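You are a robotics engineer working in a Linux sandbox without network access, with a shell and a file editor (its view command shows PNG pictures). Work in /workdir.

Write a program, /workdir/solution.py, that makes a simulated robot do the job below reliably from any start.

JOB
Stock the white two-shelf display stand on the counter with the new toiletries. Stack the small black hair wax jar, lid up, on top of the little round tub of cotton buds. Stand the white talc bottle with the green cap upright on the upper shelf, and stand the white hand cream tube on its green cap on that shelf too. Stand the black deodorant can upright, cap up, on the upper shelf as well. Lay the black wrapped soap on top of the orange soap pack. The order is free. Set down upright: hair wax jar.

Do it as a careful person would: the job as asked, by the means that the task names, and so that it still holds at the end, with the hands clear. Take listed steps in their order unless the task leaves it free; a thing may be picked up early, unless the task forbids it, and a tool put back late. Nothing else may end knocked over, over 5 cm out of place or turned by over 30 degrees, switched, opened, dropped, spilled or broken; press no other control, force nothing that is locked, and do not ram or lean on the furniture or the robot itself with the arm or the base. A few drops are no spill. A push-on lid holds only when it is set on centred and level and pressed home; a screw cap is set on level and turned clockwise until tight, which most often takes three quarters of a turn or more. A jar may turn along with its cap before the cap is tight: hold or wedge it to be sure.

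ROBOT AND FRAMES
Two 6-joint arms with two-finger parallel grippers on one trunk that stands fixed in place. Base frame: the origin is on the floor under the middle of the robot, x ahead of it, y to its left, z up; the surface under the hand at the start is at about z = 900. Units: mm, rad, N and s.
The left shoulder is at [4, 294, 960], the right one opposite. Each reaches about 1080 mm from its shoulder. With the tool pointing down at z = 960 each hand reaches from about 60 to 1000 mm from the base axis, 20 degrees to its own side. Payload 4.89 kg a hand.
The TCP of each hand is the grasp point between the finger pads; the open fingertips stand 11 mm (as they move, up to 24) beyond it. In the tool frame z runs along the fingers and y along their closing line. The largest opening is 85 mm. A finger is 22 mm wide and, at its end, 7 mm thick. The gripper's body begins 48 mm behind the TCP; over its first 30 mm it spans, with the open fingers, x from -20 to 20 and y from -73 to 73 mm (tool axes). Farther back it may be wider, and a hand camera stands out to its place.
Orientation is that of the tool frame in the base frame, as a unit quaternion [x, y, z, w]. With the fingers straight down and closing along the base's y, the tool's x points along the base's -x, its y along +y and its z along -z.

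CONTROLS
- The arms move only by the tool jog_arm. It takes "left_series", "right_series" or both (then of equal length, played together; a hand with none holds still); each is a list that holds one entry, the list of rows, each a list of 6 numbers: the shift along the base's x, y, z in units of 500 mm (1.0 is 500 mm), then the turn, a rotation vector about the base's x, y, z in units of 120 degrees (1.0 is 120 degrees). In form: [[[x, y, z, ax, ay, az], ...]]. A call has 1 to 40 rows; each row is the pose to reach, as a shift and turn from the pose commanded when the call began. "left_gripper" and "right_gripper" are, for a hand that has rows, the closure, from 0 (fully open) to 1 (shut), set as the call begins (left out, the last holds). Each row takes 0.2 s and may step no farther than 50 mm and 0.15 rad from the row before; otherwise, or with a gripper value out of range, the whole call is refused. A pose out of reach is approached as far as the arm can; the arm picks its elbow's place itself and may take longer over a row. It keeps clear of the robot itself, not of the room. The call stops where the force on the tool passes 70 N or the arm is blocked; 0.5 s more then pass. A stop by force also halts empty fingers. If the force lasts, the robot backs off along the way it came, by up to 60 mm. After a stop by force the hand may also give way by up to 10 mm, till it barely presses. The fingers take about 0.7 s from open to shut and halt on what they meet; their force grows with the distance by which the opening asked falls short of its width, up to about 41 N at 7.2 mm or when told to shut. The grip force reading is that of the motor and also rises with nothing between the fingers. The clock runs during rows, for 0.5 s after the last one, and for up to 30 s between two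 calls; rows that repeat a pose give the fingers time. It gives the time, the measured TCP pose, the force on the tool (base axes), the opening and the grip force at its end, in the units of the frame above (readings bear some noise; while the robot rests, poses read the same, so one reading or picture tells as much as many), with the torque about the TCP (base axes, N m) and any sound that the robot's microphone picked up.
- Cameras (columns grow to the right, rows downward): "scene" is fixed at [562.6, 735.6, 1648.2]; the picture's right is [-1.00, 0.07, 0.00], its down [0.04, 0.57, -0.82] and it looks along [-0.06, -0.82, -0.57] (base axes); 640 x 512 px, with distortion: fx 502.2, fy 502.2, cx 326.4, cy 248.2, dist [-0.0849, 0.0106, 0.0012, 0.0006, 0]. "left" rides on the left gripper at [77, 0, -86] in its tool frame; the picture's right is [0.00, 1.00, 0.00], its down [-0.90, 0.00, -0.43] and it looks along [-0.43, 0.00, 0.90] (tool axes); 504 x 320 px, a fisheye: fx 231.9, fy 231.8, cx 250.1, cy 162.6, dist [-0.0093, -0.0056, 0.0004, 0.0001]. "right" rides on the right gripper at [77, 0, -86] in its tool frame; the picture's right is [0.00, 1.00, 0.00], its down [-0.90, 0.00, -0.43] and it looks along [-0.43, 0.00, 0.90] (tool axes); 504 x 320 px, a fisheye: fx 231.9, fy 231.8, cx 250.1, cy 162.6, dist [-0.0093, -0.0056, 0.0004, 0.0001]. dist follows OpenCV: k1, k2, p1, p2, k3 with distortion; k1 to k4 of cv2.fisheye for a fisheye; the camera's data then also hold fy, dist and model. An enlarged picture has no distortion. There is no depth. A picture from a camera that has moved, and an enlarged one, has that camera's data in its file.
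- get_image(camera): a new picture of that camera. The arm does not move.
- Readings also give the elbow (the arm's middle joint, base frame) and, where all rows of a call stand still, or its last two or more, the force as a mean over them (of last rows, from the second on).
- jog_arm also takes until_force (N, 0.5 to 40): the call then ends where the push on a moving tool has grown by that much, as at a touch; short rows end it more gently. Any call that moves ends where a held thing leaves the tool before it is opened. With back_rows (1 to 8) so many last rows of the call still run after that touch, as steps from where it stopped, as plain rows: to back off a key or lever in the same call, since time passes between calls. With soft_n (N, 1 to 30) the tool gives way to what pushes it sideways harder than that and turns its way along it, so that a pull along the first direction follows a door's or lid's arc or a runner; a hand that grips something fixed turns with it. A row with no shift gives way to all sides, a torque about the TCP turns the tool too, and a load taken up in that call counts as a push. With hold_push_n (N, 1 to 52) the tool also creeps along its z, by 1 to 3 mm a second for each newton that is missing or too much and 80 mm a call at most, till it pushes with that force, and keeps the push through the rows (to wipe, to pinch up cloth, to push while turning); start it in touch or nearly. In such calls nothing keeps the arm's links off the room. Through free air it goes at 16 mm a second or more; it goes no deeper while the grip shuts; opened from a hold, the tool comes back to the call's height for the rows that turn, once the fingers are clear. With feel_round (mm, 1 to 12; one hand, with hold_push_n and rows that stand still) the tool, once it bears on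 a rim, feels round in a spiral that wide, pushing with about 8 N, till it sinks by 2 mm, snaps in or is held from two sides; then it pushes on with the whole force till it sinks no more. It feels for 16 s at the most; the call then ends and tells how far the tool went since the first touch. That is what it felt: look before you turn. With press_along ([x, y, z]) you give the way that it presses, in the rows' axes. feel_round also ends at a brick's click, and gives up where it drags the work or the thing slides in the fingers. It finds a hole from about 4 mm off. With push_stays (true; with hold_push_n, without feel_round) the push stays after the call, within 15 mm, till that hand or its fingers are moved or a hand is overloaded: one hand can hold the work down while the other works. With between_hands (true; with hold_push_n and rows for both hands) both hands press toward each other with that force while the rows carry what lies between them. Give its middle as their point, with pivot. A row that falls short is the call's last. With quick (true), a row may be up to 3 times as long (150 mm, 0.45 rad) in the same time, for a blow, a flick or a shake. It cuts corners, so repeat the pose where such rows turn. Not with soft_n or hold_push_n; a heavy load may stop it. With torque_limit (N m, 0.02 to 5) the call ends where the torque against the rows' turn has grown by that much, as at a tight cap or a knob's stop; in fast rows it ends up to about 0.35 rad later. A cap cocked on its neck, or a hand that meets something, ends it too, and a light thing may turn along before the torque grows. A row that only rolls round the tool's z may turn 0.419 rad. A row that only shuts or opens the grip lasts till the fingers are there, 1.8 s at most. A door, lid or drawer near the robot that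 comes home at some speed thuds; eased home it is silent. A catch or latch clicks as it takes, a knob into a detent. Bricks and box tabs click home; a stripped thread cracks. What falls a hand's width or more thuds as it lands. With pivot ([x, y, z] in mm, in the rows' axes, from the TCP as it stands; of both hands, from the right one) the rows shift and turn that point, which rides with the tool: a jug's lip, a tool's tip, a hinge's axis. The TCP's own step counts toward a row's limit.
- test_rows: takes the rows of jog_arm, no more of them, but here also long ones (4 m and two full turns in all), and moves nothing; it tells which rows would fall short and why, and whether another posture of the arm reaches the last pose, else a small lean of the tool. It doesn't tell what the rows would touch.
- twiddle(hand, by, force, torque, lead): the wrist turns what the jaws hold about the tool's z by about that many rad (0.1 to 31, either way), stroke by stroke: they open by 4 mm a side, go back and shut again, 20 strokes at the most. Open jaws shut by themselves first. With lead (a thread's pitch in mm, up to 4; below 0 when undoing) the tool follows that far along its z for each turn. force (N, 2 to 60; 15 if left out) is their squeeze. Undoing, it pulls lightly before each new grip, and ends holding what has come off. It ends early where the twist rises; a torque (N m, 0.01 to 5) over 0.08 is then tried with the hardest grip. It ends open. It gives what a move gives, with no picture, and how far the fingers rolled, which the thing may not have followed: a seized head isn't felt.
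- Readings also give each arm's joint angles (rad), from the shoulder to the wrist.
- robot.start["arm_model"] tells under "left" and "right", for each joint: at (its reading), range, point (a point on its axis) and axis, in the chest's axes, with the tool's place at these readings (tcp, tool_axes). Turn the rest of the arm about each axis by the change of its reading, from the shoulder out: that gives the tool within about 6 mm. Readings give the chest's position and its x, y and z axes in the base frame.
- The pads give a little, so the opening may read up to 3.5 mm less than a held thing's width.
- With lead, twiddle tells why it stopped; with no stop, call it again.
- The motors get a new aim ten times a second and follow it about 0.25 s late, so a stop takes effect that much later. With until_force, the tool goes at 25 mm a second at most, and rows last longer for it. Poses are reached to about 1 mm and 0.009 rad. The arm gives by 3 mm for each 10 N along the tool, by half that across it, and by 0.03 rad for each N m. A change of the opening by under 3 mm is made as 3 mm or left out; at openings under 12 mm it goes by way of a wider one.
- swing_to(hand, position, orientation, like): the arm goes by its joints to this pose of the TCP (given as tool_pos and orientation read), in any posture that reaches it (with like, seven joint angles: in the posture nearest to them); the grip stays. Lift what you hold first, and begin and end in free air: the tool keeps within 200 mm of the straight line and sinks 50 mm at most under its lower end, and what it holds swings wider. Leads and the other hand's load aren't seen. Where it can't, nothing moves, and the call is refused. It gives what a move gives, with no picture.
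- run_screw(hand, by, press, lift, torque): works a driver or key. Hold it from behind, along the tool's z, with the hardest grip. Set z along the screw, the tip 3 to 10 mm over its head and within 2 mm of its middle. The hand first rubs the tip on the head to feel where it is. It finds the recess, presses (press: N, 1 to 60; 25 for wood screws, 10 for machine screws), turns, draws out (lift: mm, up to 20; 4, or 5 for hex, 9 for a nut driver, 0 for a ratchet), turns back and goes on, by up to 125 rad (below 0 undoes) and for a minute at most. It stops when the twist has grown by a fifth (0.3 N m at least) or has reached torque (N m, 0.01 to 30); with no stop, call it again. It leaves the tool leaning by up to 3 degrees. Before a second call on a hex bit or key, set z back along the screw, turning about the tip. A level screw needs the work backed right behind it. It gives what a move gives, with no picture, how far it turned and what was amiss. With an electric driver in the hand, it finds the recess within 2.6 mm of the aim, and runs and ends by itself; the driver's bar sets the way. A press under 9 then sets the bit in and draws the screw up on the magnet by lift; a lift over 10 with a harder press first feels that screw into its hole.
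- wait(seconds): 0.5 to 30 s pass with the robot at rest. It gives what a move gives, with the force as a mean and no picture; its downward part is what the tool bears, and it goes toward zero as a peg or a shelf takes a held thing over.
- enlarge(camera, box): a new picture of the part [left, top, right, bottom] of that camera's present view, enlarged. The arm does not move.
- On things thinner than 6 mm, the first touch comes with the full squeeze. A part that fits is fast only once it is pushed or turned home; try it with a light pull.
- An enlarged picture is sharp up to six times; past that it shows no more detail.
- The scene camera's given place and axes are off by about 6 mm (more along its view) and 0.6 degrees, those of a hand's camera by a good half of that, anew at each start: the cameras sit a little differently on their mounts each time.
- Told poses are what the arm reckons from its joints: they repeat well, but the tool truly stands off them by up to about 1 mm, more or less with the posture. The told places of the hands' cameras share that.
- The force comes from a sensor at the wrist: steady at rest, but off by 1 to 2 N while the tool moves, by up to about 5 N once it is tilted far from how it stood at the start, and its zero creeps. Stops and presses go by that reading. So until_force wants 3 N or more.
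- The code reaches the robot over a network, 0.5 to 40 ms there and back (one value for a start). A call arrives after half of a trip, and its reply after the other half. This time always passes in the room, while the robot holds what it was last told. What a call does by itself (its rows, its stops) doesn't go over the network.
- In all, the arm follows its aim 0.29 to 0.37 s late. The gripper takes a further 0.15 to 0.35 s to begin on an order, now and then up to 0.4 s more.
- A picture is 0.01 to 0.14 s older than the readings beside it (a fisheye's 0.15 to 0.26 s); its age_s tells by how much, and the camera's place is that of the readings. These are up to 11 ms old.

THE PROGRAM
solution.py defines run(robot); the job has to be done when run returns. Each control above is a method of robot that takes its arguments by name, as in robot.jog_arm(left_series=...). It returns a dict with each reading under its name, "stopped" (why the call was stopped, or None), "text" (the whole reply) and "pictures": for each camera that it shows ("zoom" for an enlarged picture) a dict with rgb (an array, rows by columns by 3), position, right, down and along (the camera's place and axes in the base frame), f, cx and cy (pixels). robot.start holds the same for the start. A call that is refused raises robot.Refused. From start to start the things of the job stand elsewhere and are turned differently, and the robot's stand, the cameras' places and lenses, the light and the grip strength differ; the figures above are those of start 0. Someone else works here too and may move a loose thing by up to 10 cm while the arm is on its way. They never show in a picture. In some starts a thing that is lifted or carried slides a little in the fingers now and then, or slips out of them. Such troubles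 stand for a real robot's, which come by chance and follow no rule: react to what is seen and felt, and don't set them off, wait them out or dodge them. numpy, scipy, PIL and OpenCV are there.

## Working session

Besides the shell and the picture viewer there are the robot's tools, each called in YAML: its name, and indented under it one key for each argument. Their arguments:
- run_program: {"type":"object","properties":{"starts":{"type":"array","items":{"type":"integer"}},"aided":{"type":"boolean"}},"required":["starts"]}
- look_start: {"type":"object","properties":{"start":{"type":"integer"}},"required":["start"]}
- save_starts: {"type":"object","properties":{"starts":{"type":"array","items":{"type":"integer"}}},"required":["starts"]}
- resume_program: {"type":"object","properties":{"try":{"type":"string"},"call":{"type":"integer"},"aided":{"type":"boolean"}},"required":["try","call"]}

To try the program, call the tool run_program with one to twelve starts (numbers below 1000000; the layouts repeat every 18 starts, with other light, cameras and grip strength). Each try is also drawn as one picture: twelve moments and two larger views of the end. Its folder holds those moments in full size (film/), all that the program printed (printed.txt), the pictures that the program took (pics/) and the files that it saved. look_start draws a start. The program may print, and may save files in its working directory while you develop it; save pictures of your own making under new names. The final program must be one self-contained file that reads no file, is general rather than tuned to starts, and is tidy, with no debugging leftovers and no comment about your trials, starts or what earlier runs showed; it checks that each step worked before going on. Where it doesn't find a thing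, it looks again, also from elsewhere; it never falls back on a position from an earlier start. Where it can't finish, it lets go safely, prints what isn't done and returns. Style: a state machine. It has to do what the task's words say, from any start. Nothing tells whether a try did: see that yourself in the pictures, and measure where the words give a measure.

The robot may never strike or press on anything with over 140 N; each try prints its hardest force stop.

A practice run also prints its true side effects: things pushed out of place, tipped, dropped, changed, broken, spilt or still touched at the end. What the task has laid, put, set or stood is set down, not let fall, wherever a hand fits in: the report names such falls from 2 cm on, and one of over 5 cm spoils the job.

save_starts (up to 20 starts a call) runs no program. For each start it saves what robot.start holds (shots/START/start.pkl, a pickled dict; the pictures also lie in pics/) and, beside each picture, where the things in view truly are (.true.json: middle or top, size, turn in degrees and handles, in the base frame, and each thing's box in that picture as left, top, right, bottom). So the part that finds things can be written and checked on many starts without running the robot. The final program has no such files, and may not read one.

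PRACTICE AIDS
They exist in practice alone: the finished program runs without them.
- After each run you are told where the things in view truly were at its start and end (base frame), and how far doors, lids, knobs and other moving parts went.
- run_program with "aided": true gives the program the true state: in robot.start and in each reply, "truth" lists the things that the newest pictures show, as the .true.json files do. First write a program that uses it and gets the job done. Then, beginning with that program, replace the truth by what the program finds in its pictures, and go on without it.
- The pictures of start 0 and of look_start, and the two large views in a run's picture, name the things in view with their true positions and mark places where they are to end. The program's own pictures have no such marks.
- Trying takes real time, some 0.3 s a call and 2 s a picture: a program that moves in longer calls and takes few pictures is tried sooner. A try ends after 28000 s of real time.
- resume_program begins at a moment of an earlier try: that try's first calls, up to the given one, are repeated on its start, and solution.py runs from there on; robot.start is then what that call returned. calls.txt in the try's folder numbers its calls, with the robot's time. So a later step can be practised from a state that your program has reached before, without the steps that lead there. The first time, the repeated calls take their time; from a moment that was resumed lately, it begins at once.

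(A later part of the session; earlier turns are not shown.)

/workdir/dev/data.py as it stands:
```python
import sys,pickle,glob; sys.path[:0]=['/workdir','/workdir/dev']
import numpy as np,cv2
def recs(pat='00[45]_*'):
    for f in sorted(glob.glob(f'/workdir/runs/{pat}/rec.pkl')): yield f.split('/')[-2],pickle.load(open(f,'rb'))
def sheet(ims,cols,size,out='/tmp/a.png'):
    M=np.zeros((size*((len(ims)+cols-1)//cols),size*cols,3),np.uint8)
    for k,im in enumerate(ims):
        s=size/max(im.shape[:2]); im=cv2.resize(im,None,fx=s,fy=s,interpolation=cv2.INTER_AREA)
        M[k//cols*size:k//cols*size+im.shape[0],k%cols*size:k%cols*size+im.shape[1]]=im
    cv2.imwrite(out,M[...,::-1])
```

View /tmp/a.png

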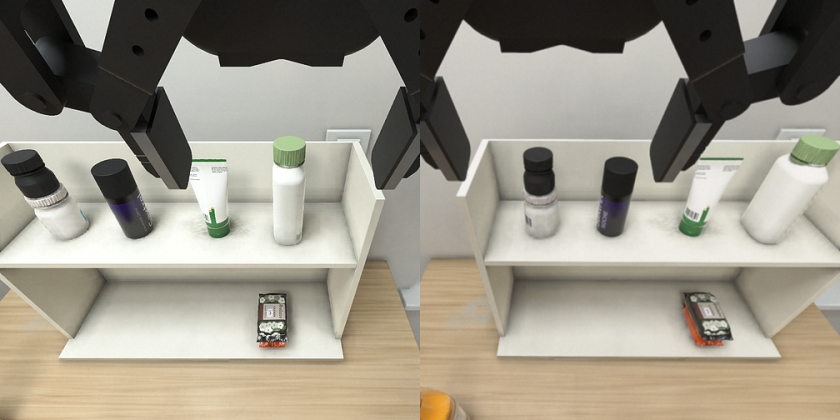

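run_program:
  starts: [107,108,109,110,111,112,127,145,163,20260,31415,77777]

```text
start 107: the program ran to its end; ended at 224 s after 118 calls; force stops 0; side effects: none; picture: runs/020_start107/film.png
truly, at the start (base frame, mm): hair wax jar middle [438.0, 180.0, 928.0], turned 90.0 degrees; cotton bud tub middle [786.0, 250.0, 1215.0], turned 90.0 degrees; talc bottle middle [655.0, -310.0, 981.0], turned -146.0 degrees; upper display shelf top [786.0, 50.0, 1174.0], turned 0.0 degrees; hand cream tube middle [572.0, 122.0, 970.0], turned 125.0 degrees; deodorant can middle [506.0, 290.0, 924.0], turned 90.0 degrees; wrapped soap middle [468.0, -161.0, 917.0], turned -97.0 degrees; laundry soap pack middle [736.0, -100.0, 929.0], turned 90.0 degrees; lid middle [530.0, 410.0, 1129.0], turned -100.0 degrees
truly, at the end (base frame, mm): hair wax jar middle [783.0, 250.0, 1287.0], turned 75.0 degrees; cotton bud tub middle [786.0, 250.0, 1215.0], turned 90.0 degrees; talc bottle middle [777.0, -129.0, 1255.0], turned 178.0 degrees; upper display shelf top [786.0, 50.0, 1174.0], turned 0.0 degrees; hand cream tube middle [783.0, -9.0, 1244.0], turned 85.0 degrees; deodorant can middle [783.0, 131.0, 1232.0], turned 93.0 degrees; wrapped soap middle [738.0, -100.0, 963.0], turned -90.0 degrees; laundry soap pack middle [736.0, -100.0, 929.0], turned 90.0 degrees; lid middle [530.0, 410.0, 1129.0], turned -100.0 degrees
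truly, parts that move: light switch rocker turns from -7 (shut) to 7 (open) degrees: 7 at the start, 7 to 7 on the way, 7 at the end; top drawer unit drawer slides from 0 (shut) to 475 (open) mm: 0 at the start, 0 to 0 on the way, 0 at the end; second drawer unit drawer slides from 0 (shut) to 475 (open) mm: 0 at the start, 0 to 0 on the way, 0 at the end; right stock cupboard door turns from 0 (shut) to 108 (open) degrees: 0 at the start, 0 to 0 on the way, 0 at the end
Done: talc bottle upright on the upper shelf
Done: hand cream tube on its cap on the upper shelf
Done: deodorant can upright on the upper shelf
Done: hair wax jar on the cotton bud tub
Done: wrapped soap on the orange soap pack

start 108: the program ran to its end; ended at 271 s after 143 calls; force stops 0; side effects: none; picture: runs/020_start108/film.png
truly, at the start (base frame, mm): hair wax jar middle [438.0, 130.0, 928.0], turned 90.0 degrees; cotton bud tub middle [786.0, 200.0, 1215.0], turned 90.0 degrees; talc bottle middle [371.0, -420.0, 981.0], turned -10.0 degrees; upper display shelf top [786.0, 0.0, 1174.0], turned 0.0 degrees; hand cream tube middle [575.0, 32.0, 970.0], turned -167.0 degrees; deodorant can middle [506.0, 240.0, 924.0], turned 90.0 degrees; wrapped soap middle [541.0, -137.0, 917.0], turned 38.0 degrees; laundry soap pack middle [736.0, -150.0, 929.0], turned 90.0 degrees; lid middle [530.0, 360.0, 1129.0], turned -100.0 degrees; talc cap middle [371.0, -420.0, 1055.0], turned -10.0 degrees; cotton bud lid middle [786.0, 200.0, 1253.0], turned 90.0 degrees; hair wax lid middle [438.0, 130.0, 951.0], turned 90.0 degrees
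truly, at the end (base frame, mm): hair wax jar middle [784.0, 200.0, 1287.0], turned 90.0 degrees; cotton bud tub middle [786.0, 200.0, 1215.0], turned 90.0 degrees; talc bottle middle [785.0, -183.0, 1255.0], turned 51.0 degrees; upper display shelf top [786.0, 0.0, 1174.0], turned 0.0 degrees; hand cream tube middle [785.0, -60.0, 1244.0], turned 85.0 degrees; deodorant can middle [782.0, 79.0, 1232.0], turned 94.0 degrees; wrapped soap middle [736.0, -151.0, 963.0], turned 90.0 degrees; laundry soap pack middle [736.0, -150.0, 929.0], turned 90.0 degrees; lid middle [530.0, 360.0, 1129.0], turned -100.0 degrees
truly, parts that move: light switch rocker turns from -7 (shut) to 7 (open) degrees: 7 at the start, 7 to 7 on the way, 7 at the end; top drawer unit drawer slides from 0 (shut) to 475 (open) mm: 0 at the start, 0 to 0 on the way, 0 at the end; second drawer unit drawer slides from 0 (shut) to 475 (open) mm: 0 at the start, 0 to 0 on the way, 0 at the end; right stock cupboard door turns from 0 (shut) to 108 (open) degrees: 0 at the start, 0 to 0 on the way, 0 at the end
Done: talc bottle upright on the upper shelf
Done: hand cream tube on its cap on the upper shelf
Done: deodorant can upright on the upper shelf
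Done: hair wax jar on the cotton bud tub
Done: wrapped soap on the orange soap pack

start 109: the program ran to its end; ended at 232 s after 117 calls; force stops 0; side effects: none; picture: runs/020_start109/film.png
truly, at the start (base frame, mm): hair wax jar middle [538.0, 130.0, 928.0], turned 90.0 degrees; cotton bud tub middle [886.0, 200.0, 1215.0], turned 90.0 degrees; talc bottle middle [619.0, -327.0, 981.0], turned 47.0 degrees; upper display shelf top [886.0, 0.0, 1174.0], turned 0.0 degrees; hand cream tube middle [487.0, 231.0, 970.0], turned -146.0 degrees; deodorant can middle [606.0, 240.0, 924.0], turned 90.0 degrees; wrapped soap middle [710.0, -150.0, 917.0], turned -8.0 degrees; laundry soap pack middle [836.0, -150.0, 929.0], turned 90.0 degrees; lid middle [630.0, 360.0, 1129.0], turned -100.0 degrees
truly, at the end (base frame, mm): hair wax jar middle [884.0, 201.0, 1287.0], turned 95.0 degrees; cotton bud tub middle [886.0, 200.0, 1215.0], turned 90.0 degrees; talc bottle middle [883.0, -179.0, 1255.0], turned 3.0 degrees; upper display shelf top [886.0, 0.0, 1174.0], turned 0.0 degrees; hand cream tube middle [884.0, -60.0, 1244.0], turned -180.0 degrees; deodorant can middle [885.0, 81.0, 1232.0], turned 93.0 degrees; wrapped soap middle [837.0, -151.0, 963.0], turned -90.0 degrees; laundry soap pack middle [836.0, -150.0, 929.0], turned 90.0 degrees
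truly, parts that move: light switch rocker turns from -7 (shut) to 7 (open) degrees: 7 at the start, 7 to 7 on the way, 7 at the end; top drawer unit drawer slides from 0 (shut) to 475 (open) mm: 0 at the start, 0 to 0 on the way, 0 at the end; second drawer unit drawer slides from 0 (shut) to 475 (open) mm: 0 at the start, 0 to 0 on the way, 0 at the end
Done: talc bottle upright on the upper shelf
Done: hand cream tube on its cap on the upper shelf
Done: deodorant can upright on the upper shelf
Done: hair wax jar on the cotton bud tub
Done: wrapped soap on the orange soap pack

start 110: the program ran to its end; ended at 239 s after 118 calls; force stops 0; side effects: none; picture: runs/020_start110/film.png
truly, at the start (base frame, mm): hair wax jar middle [438.0, 180.0, 928.0], turned 90.0 degrees; cotton bud tub middle [786.0, 250.0, 1215.0], turned 90.0 degrees; talc bottle middle [489.0, -323.0, 981.0], turned -122.0 degrees; upper display shelf top [786.0, 50.0, 1174.0], turned 0.0 degrees; hand cream tube middle [614.0, 93.0, 970.0], turned -62.0 degrees; deodorant can middle [506.0, 290.0, 924.0], turned 90.0 degrees; wrapped soap middle [431.0, -6.0, 917.0], turned -48.0 degrees; laundry soap pack middle [736.0, -100.0, 929.0], turned 90.0 degrees; lid middle [530.0, 410.0, 1129.0], turned -100.0 degrees; talc cap middle [489.0, -323.0, 1055.0], turned -122.0 degrees
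truly, at the end (base frame, mm): hair wax jar middle [784.0, 250.0, 1287.0], turned 75.0 degrees; cotton bud tub middle [786.0, 250.0, 1215.0], turned 90.0 degrees; talc bottle middle [779.0, -128.0, 1255.0], turned -27.0 degrees; upper display shelf top [786.0, 50.0, 1174.0], turned 0.0 degrees; hand cream tube middle [784.0, -10.0, 1244.0], turned -98.0 degrees; deodorant can middle [785.0, 131.0, 1232.0], turned 80.0 degrees; wrapped soap middle [738.0, -100.0, 963.0], turned -90.0 degrees; laundry soap pack middle [736.0, -100.0, 929.0], turned 90.0 degrees; lid middle [530.0, 410.0, 1129.0], turned -100.0 degrees
truly, parts that move: light switch rocker turns from -7 (shut) to 7 (open) degrees: 7 at the start, 7 to 7 on the way, 7 at the end; top drawer unit drawer slides from 0 (shut) to 475 (open) mm: 0 at the start, 0 to 0 on the way, 0 at the end; second drawer unit drawer slides from 0 (shut) to 475 (open) mm: 0 at the start, 0 to 0 on the way, 0 at the end; left stock cupboard door turns from 0 (shut) to 108 (open) degrees: 0 at the start, 0 to 0 on the way, 0 at the end
Done: talc bottle upright on the upper shelf
Done: hand cream tube on its cap on the upper shelf
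Done: deodorant can upright on the upper shelf
Done: hair wax jar on the cotton bud tub
Done: wrapped soap on the orange soap pack

start 111: the program ran to its end; ended at 227 s after 117 calls; force stops 0; side effects: none; picture: runs/020_start111/film.png
truly, at the start (base frame, mm): hair wax jar middle [488.0, 130.0, 928.0], turned 90.0 degrees; cotton bud tub middle [836.0, 200.0, 1215.0], turned 90.0 degrees; talc bottle middle [454.0, -131.0, 981.0], turned 84.0 degrees; upper display shelf top [836.0, 0.0, 1174.0], turned 0.0 degrees; hand cream tube middle [541.0, 55.0, 970.0], turned -81.0 degrees; deodorant can middle [556.0, 240.0, 924.0], turned 90.0 degrees; wrapped soap middle [577.0, -108.0, 917.0], turned -87.0 degrees; laundry soap pack middle [786.0, -150.0, 929.0], turned 90.0 degrees; talc cap middle [454.0, -131.0, 1055.0], turned 84.0 degrees; lid middle [580.0, 360.0, 1129.0], turned -100.0 degrees
truly, at the end (base frame, mm): hair wax jar middle [835.0, 201.0, 1287.0], turned 105.0 degrees; cotton bud tub middle [836.0, 200.0, 1215.0], turned 90.0 degrees; talc bottle middle [831.0, -181.0, 1255.0], turned -1.0 degrees; upper display shelf top [836.0, 0.0, 1174.0], turned 0.0 degrees; hand cream tube middle [832.0, -61.0, 1244.0], turned -90.0 degrees; deodorant can middle [832.0, 79.0, 1232.0], turned 94.0 degrees; wrapped soap middle [789.0, -151.0, 963.0], turned -89.0 degrees; laundry soap pack middle [786.0, -150.0, 929.0], turned 90.0 degrees
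truly, parts that move: light switch rocker turns from -7 (shut) to 7 (open) degrees: 7 at the start, 7 to 7 on the way, 7 at the end; top drawer unit drawer slides from 0 (shut) to 475 (open) mm: 0 at the start, 0 to 0 on the way, 0 at the end; second drawer unit drawer slides from 0 (shut) to 475 (open) mm: 0 at the start, 0 to 0 on the way, 0 at the end; left stock cupboard door turns from 0 (shut) to 108 (open) degrees: 0 at the start, 0 to 0 on the way, 0 at the end
Done: talc bottle upright on the upper shelf
Done: hand cream tube on its cap on the upper shelf
Done: deodorant can upright on the upper shelf
Done: hair wax jar on the cotton bud tub
Done: wrapped soap on the orange soap pack

start 112: the program ran to its end; ended at 228 s after 116 calls; force stops 0; side effects: none; picture: runs/020_start112/film.png
truly, at the start (base frame, mm): hair wax jar middle [488.0, 130.0, 928.0], turned 90.0 degrees; cotton bud tub middle [836.0, 200.0, 1215.0], turned 90.0 degrees; talc bottle middle [633.0, -402.0, 981.0], turned 159.0 degrees; upper display shelf top [836.0, 0.0, 1174.0], turned 0.0 degrees; hand cream tube middle [494.0, -147.0, 970.0], turned -165.0 degrees; deodorant can middle [556.0, 240.0, 924.0], turned 90.0 degrees; wrapped soap middle [557.0, -262.0, 917.0], turned -8.0 degrees; laundry soap pack middle [786.0, -150.0, 929.0], turned 90.0 degrees; lid middle [580.0, 360.0, 1129.0], turned -100.0 degrees
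truly, at the end (base frame, mm): hair wax jar middle [833.0, 200.0, 1287.0], turned 105.0 degrees; cotton bud tub middle [836.0, 200.0, 1215.0], turned 90.0 degrees; talc bottle middle [832.0, -181.0, 1255.0], turned -179.0 degrees; upper display shelf top [836.0, 0.0, 1174.0], turned 0.0 degrees; hand cream tube middle [835.0, -61.0, 1244.0], turned -92.0 degrees; deodorant can middle [835.0, 79.0, 1232.0], turned 96.0 degrees; wrapped soap middle [785.0, -151.0, 963.0], turned 89.0 degrees; laundry soap pack middle [786.0, -150.0, 929.0], turned 90.0 degrees
truly, parts that move: light switch rocker turns from -7 (shut) to 7 (open) degrees: 7 at the start, 7 to 7 on the way, 7 at the end; top drawer unit drawer slides from 0 (shut) to 475 (open) mm: 0 at the start, 0 to 0 on the way, 0 at the end; second drawer unit drawer slides from 0 (shut) to 475 (open) mm: 0 at the start, 0 to 0 on the way, 0 at the end; right stock cupboard door turns from 0 (shut) to 108 (open) degrees: 0 at the start, 0 to 0 on the way, 0 at the end
Done: talc bottle upright on the upper shelf
Done: hand cream tube on its cap on the upper shelf
Done: deodorant can upright on the upper shelf
Done: hair wax jar on the cotton bud tub
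Done: wrapped soap on the orange soap pack

start 127: the program ran to its end; ended at 294 s after 147 calls; force stops 0; side effects: none; picture: runs/020_start127/film.png
truly, at the start (base frame, mm): hair wax jar middle [538.0, 130.0, 928.0], turned 90.0 degrees; cotton bud tub middle [886.0, 200.0, 1215.0], turned 90.0 degrees; talc bottle middle [619.0, -327.0, 981.0], turned 47.0 degrees; upper display shelf top [886.0, 0.0, 1174.0], turned 0.0 degrees; hand cream tube middle [487.0, 231.0, 970.0], turned -146.0 degrees; deodorant can middle [606.0, 240.0, 924.0], turned 90.0 degrees; wrapped soap middle [710.0, -150.0, 917.0], turned -8.0 degrees; laundry soap pack middle [836.0, -150.0, 929.0], turned 90.0 degrees; lid middle [630.0, 360.0, 1129.0], turned -100.0 degrees
truly, at the end (base frame, mm): hair wax jar middle [884.0, 199.0, 1287.0], turned 104.0 degrees; talc bottle middle [874.0, -179.0, 1255.0], turned -4.0 degrees; upper display shelf top [886.0, 0.0, 1174.0], turned 0.0 degrees; hand cream tube middle [879.0, -61.0, 1244.0], turned 96.0 degrees; deodorant can middle [881.0, 78.0, 1232.0], turned 95.0 degrees; wrapped soap middle [837.0, -150.0, 963.0], turned -90.0 degrees; laundry soap pack middle [836.0, -150.0, 929.0], turned 90.0 degrees
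truly, parts that move: top drawer unit drawer slides from 0 (shut) to 475 (open) mm: 0 at the start, 0 to 0 on the way, 0 at the end; second drawer unit drawer slides from 0 (shut) to 475 (open) mm: 0 at the start, 0 to 0 on the way, 0 at the end
Setback: stopped in row 19 (right hand): the held thing left the tool; the commanded pose is now the measured one
Done: talc bottle upright on the upper shelf
Done: hand cream tube on its cap on the upper shelf
Done: deodorant can upright on the upper shelf
Done: hair wax jar on the cotton bud tub
Done: wrapped soap on the orange soap pack

start 145: the program ran to its end; ended at 238 s after 117 calls; force stops 0; side effects: none; picture: runs/020_start145/film.png
truly, at the start (base frame, mm): hair wax jar middle [538.0, 130.0, 928.0], turned 90.0 degrees; cotton bud tub middle [886.0, 200.0, 1215.0], turned 90.0 degrees; talc bottle middle [619.0, -327.0, 981.0], turned 47.0 degrees; upper display shelf top [886.0, 0.0, 1174.0], turned 0.0 degrees; hand cream tube middle [487.0, 231.0, 970.0], turned -146.0 degrees; deodorant can middle [606.0, 240.0, 924.0], turned 90.0 degrees; wrapped soap middle [710.0, -150.0, 917.0], turned -8.0 degrees; laundry soap pack middle [836.0, -150.0, 929.0], turned 90.0 degrees; lid middle [630.0, 360.0, 1129.0], turned -100.0 degrees
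truly, at the end (base frame, mm): hair wax jar middle [885.0, 202.0, 1287.0], turned 95.0 degrees; cotton bud tub middle [886.0, 200.0, 1215.0], turned 90.0 degrees; talc bottle middle [885.0, -181.0, 1255.0], turned -2.0 degrees; upper display shelf top [886.0, 0.0, 1174.0], turned 0.0 degrees; hand cream tube middle [882.0, -61.0, 1244.0], turned -173.0 degrees; deodorant can middle [885.0, 78.0, 1232.0], turned 94.0 degrees; wrapped soap middle [838.0, -149.0, 963.0], turned -90.0 degrees; laundry soap pack middle [836.0, -150.0, 929.0], turned 90.0 degrees
truly, parts that move: light switch rocker turns from -7 (shut) to 7 (open) degrees: 7 at the start, 7 to 7 on the way, 7 at the end; top drawer unit drawer slides from 0 (shut) to 475 (open) mm: 0 at the start, 0 to 0 on the way, 0 at the end; second drawer unit drawer slides from 0 (shut) to 475 (open) mm: 0 at the start, 0 to 0 on the way, 0 at the end
Done: talc bottle upright on the upper shelf
Done: hand cream tube on its cap on the upper shelf
Done: deodorant can upright on the upper shelf
Done: hair wax jar on the cotton bud tub
Done: wrapped soap on the orange soap pack

start 163: the program ran to its end; ended at 238 s after 117 calls; force stops 0; side effects: none; picture: runs/020_start163/film.png
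truly, at the start (base frame, mm): hair wax jar middle [538.0, 130.0, 928.0], turned 90.0 degrees; cotton bud tub middle [886.0, 200.0, 1215.0], turned 90.0 degrees; talc bottle middle [619.0, -327.0, 981.0], turned 47.0 degrees; upper display shelf top [886.0, 0.0, 1174.0], turned 0.0 degrees; hand cream tube middle [487.0, 231.0, 970.0], turned -146.0 degrees; deodorant can middle [606.0, 240.0, 924.0], turned 90.0 degrees; wrapped soap middle [710.0, -150.0, 917.0], turned -8.0 degrees; laundry soap pack middle [836.0, -150.0, 929.0], turned 90.0 degrees; lid middle [630.0, 360.0, 1129.0], turned -100.0 degrees
truly, at the end (base frame, mm): hair wax jar middle [884.0, 199.0, 1287.0], turned 94.0 degrees; cotton bud tub middle [886.0, 200.0, 1215.0], turned 90.0 degrees; talc bottle middle [883.0, -180.0, 1255.0], turned 2.0 degrees; upper display shelf top [886.0, 0.0, 1174.0], turned 0.0 degrees; hand cream tube middle [883.0, -60.0, 1244.0], turned 177.0 degrees; deodorant can middle [884.0, 79.0, 1232.0], turned 93.0 degrees; wrapped soap middle [837.0, -150.0, 963.0], turned -90.0 degrees; laundry soap pack middle [836.0, -150.0, 929.0], turned 90.0 degrees
truly, parts that move: light switch rocker turns from -7 (shut) to 7 (open) degrees: 7 at the start, 7 to 7 on the way, 7 at the end; top drawer unit drawer slides from 0 (shut) to 475 (open) mm: 0 at the start, 0 to 0 on the way, 0 at the end; second drawer unit drawer slides from 0 (shut) to 475 (open) mm: 0 at the start, 0 to 0 on the way, 0 at the end
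Done: talc bottle upright on the upper shelf
Done: hand cream tube on its cap on the upper shelf
Done: deodorant can upright on the upper shelf
Done: hair wax jar on the cotton bud tub
Done: wrapped soap on the orange soap pack

start 20260: the program ran to its end; ended at 264 s after 136 calls; force stops 0; side effects: none; picture: runs/020_start20260/film.png
truly, at the start (base frame, mm): hair wax jar middle [538.0, 180.0, 928.0], turned 90.0 degrees; cotton bud tub middle [886.0, 250.0, 1215.0], turned 90.0 degrees; talc bottle middle [466.0, -190.0, 981.0], turned -3.0 degrees; upper display shelf top [886.0, 50.0, 1174.0], turned 0.0 degrees; hand cream tube middle [610.0, 89.0, 970.0], turned 90.0 degrees; deodorant can middle [606.0, 290.0, 924.0], turned 90.0 degrees; wrapped soap middle [596.0, -221.0, 917.0], turned 9.0 degrees; laundry soap pack middle [836.0, -100.0, 929.0], turned 90.0 degrees; talc cap middle [466.0, -190.0, 1055.0], turned -3.0 degrees
truly, at the end (base frame, mm): hair wax jar middle [884.0, 250.0, 1287.0], turned 105.0 degrees; cotton bud tub middle [886.0, 250.0, 1215.0], turned 90.0 degrees; talc bottle middle [879.0, -130.0, 1255.0], turned 0.0 degrees; upper display shelf top [886.0, 50.0, 1174.0], turned 0.0 degrees; hand cream tube middle [882.0, -10.0, 1244.0], turned 76.0 degrees; deodorant can middle [881.0, 130.0, 1232.0], turned 96.0 degrees; wrapped soap middle [837.0, -99.0, 963.0], turned 90.0 degrees; laundry soap pack middle [836.0, -100.0, 929.0], turned 90.0 degrees
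truly, parts that move: light switch rocker turns from -7 (shut) to 7 (open) degrees: 7 at the start, 7 to 7 on the way, 7 at the end; top drawer unit drawer slides from 0 (shut) to 475 (open) mm: 0 at the start, 0 to 0 on the way, 0 at the end; second drawer unit drawer slides from 0 (shut) to 475 (open) mm: 0 at the start, 0 to 0 on the way, 0 at the end
Done: talc bottle upright on the upper shelf
Done: hand cream tube on its cap on the upper shelf
Done: deodorant can upright on the upper shelf
Done: hair wax jar on the cotton bud tub
Done: wrapped soap on the orange soap pack

start 31415: the program ran to its end; ended at 366 s after 197 calls; force stops 0; side effects: none; picture: runs/020_start31415/film.png
truly, at the start (base frame, mm): hair wax jar middle [438.0, 130.0, 928.0], turned 90.0 degrees; cotton bud tub middle [786.0, 200.0, 1215.0], turned 90.0 degrees; talc bottle middle [471.0, -21.0, 981.0], turned 38.0 degrees; upper display shelf top [786.0, 0.0, 1174.0], turned 0.0 degrees; hand cream tube middle [538.0, 77.0, 970.0], turned 135.0 degrees; deodorant can middle [506.0, 240.0, 924.0], turned 90.0 degrees; wrapped soap middle [474.0, -208.0, 917.0], turned 177.0 degrees; laundry soap pack middle [736.0, -150.0, 929.0], turned 90.0 degrees; talc cap middle [471.0, -21.0, 1055.0], turned 38.0 degrees; lid middle [530.0, 360.0, 1129.0], turned -100.0 degrees
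truly, at the end (base frame, mm): hair wax jar middle [783.0, 199.0, 1287.0], turned 90.0 degrees; cotton bud tub middle [786.0, 200.0, 1215.0], turned 90.0 degrees; talc bottle middle [779.0, -182.0, 1255.0], turned 1.0 degrees; upper display shelf top [786.0, 0.0, 1174.0], turned 0.0 degrees; hand cream tube middle [783.0, -63.0, 1244.0], turned 89.0 degrees; deodorant can middle [782.0, 78.0, 1232.0], turned 94.0 degrees; wrapped soap middle [736.0, -151.0, 963.0], turned -90.0 degrees; laundry soap pack middle [736.0, -150.0, 929.0], turned 90.0 degrees; lid middle [530.0, 360.0, 1129.0], turned -100.0 degrees
truly, parts that move: top drawer unit drawer slides from 0 (shut) to 475 (open) mm: 0 at the start, 0 to 0 on the way, 0 at the end; light switch rocker turns from -7 (shut) to 7 (open) degrees: 7 at the start, 7 to 7 on the way, 7 at the end; second drawer unit drawer slides from 0 (shut) to 475 (open) mm: 0 at the start, 0 to 0 on the way, 0 at the end; right stock cupboard door turns from 0 (shut) to 108 (open) degrees: 0 at the start, 0 to 0 on the way, 0 at the end
Setback: stopped in row 12 (left hand): the held thing left the tool; the commanded pose is now the measured one
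Setback: stopped in row 8 (left hand): the held thing left the tool; the commanded pose is now the measured one
Setback: stopped in row 6 (left hand): the held thing left the tool; the commanded pose is now the measured one
Done: talc bottle upright on the upper shelf
Done: hand cream tube on its cap on the upper shelf
Done: deodorant can upright on the upper shelf
Done: hair wax jar on the cotton bud tub
Done: wrapped soap on the orange soap pack

start 77777: the program ran to its end; ended at 234 s after 117 calls; force stops 0; side effects: none; picture: runs/020_start77777/film.png
truly, at the start (base frame, mm): hair wax jar middle [438.0, 180.0, 928.0], turned 90.0 degrees; cotton bud tub middle [786.0, 250.0, 1215.0], turned 90.0 degrees; talc bottle middle [655.0, -310.0, 981.0], turned -146.0 degrees; upper display shelf top [786.0, 50.0, 1174.0], turned 0.0 degrees; hand cream tube middle [572.0, 122.0, 970.0], turned 125.0 degrees; deodorant can middle [506.0, 290.0, 924.0], turned 90.0 degrees; wrapped soap middle [468.0, -161.0, 917.0], turned -97.0 degrees; laundry soap pack middle [736.0, -100.0, 929.0], turned 90.0 degrees; lid middle [530.0, 410.0, 1129.0], turned -100.0 degrees
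truly, at the end (base frame, mm): hair wax jar middle [785.0, 248.0, 1287.0], turned 75.0 degrees; cotton bud tub middle [786.0, 250.0, 1215.0], turned 90.0 degrees; talc bottle middle [784.0, -130.0, 1255.0], turned -178.0 degrees; upper display shelf top [786.0, 50.0, 1174.0], turned 0.0 degrees; hand cream tube middle [787.0, -10.0, 1244.0], turned 87.0 degrees; deodorant can middle [787.0, 130.0, 1232.0], turned 94.0 degrees; wrapped soap middle [736.0, -100.0, 963.0], turned -90.0 degrees; laundry soap pack middle [736.0, -100.0, 929.0], turned 90.0 degrees; lid middle [530.0, 410.0, 1129.0], turned -100.0 degrees
truly, parts that move: light switch rocker turns from -7 (shut) to 7 (open) degrees: 7 at the start, 7 to 7 on the way, 7 at the end; top drawer unit drawer slides from 0 (shut) to 475 (open) mm: 0 at the start, 0 to 0 on the way, 0 at the end; second drawer unit drawer slides from 0 (shut) to 475 (open) mm: 0 at the start, 0 to 0 on the way, 0 at the end; right stock cupboard door turns from 0 (shut) to 108 (open) degrees: 0 at the start, 0 to 0 on the way, 0 at the end
Done: talc bottle upright on the upper shelf
Done: hand cream tube on its cap on the upper shelf
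Done: deodorant can upright on the upper shelf
Done: hair wax jar on the cotton bud tub
Done: wrapped soap on the orange soap pack
```

```bash
cd /workdir; cmp solution.py runs/020_start77777/solution.py && cmp solution.py runs/019_start95/solution.py && echo "same as tested"; grep -nE "open\(|pickle|truth|sys\.|imwrite|TODO|sleep" solution.py; grep -n "print(" solution.py; grep -nE "^(import|from) " solution.py; python3 dev/unused.py; grep -c "left the tool" runs/019*/printed.txt runs/020*/printed.txt | grep -v ":0"; python3 - <<'EOF'
import sys,glob; sys.path.insert(0,'dev')
from data import *
ims=[]
for r in ('020_start127','020_start31415'):
    fs=sorted(glob.glob(f'runs/{r}/pics/*_zoom.png'))[-8:]
    ims.append(cv2.imread(fs[5])[::-1,::-1,::-1].copy())
sheet(ims,2,420)
EOF
```

```text
same as tested
1321:                print(f"Setback: {reason}")
1325:            print(f"{'Done' if self.world.fulfils(task) else 'NOT DONE'}: {task.wording}")
1440:            print(f"Missed the {self.task.kind.name}")
2:import collections
3:import functools
4:import heapq
5:import itertools
6:from dataclasses import dataclass, field, replace
8:import cv2
9:import numpy as np
10:from scipy.ndimage import gaussian_filter1d, maximum_filter1d
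11:from scipy.spatial.transform import Rotation
runs/019_start105/printed.txt:1
runs/019_start95/printed.txt:1
runs/019_start97/printed.txt:1
runs/020_start127/printed.txt:1
runs/020_start31415/printed.txt:3
```

View /tmp/a.png

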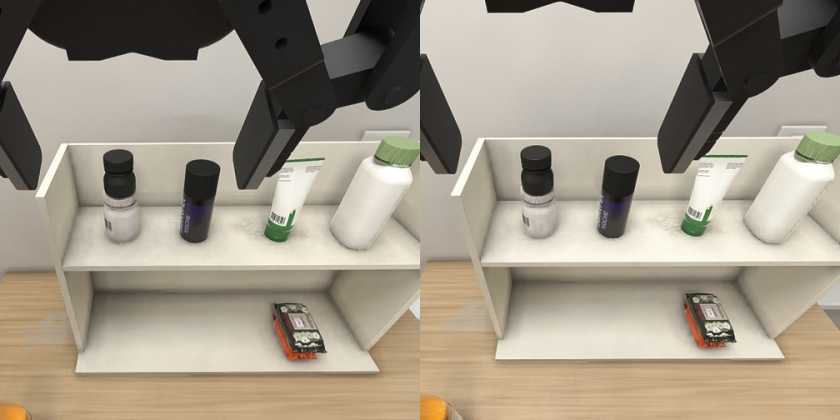

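```bash
cd /workdir && md5sum solution.py prog.py dev/fallback_v3.py && python3 -c "import ast;t=ast.parse(open('solution.py').read());print([n.name for n in t.body if isinstance(n,ast.FunctionDef) and n.name=='run'])" && wc -l solution.py && grep -nE "open\(|pickle|truth|np\.load|imread|imwrite" solution.py
```

```text
b590e267d787ea0b71dcc2598a18ba4b  solution.py
b590e267d787ea0b71dcc2598a18ba4b  prog.py
b590e267d787ea0b71dcc2598a18ba4b  dev/fallback_v3.py
['run']
1582 solution.py
```

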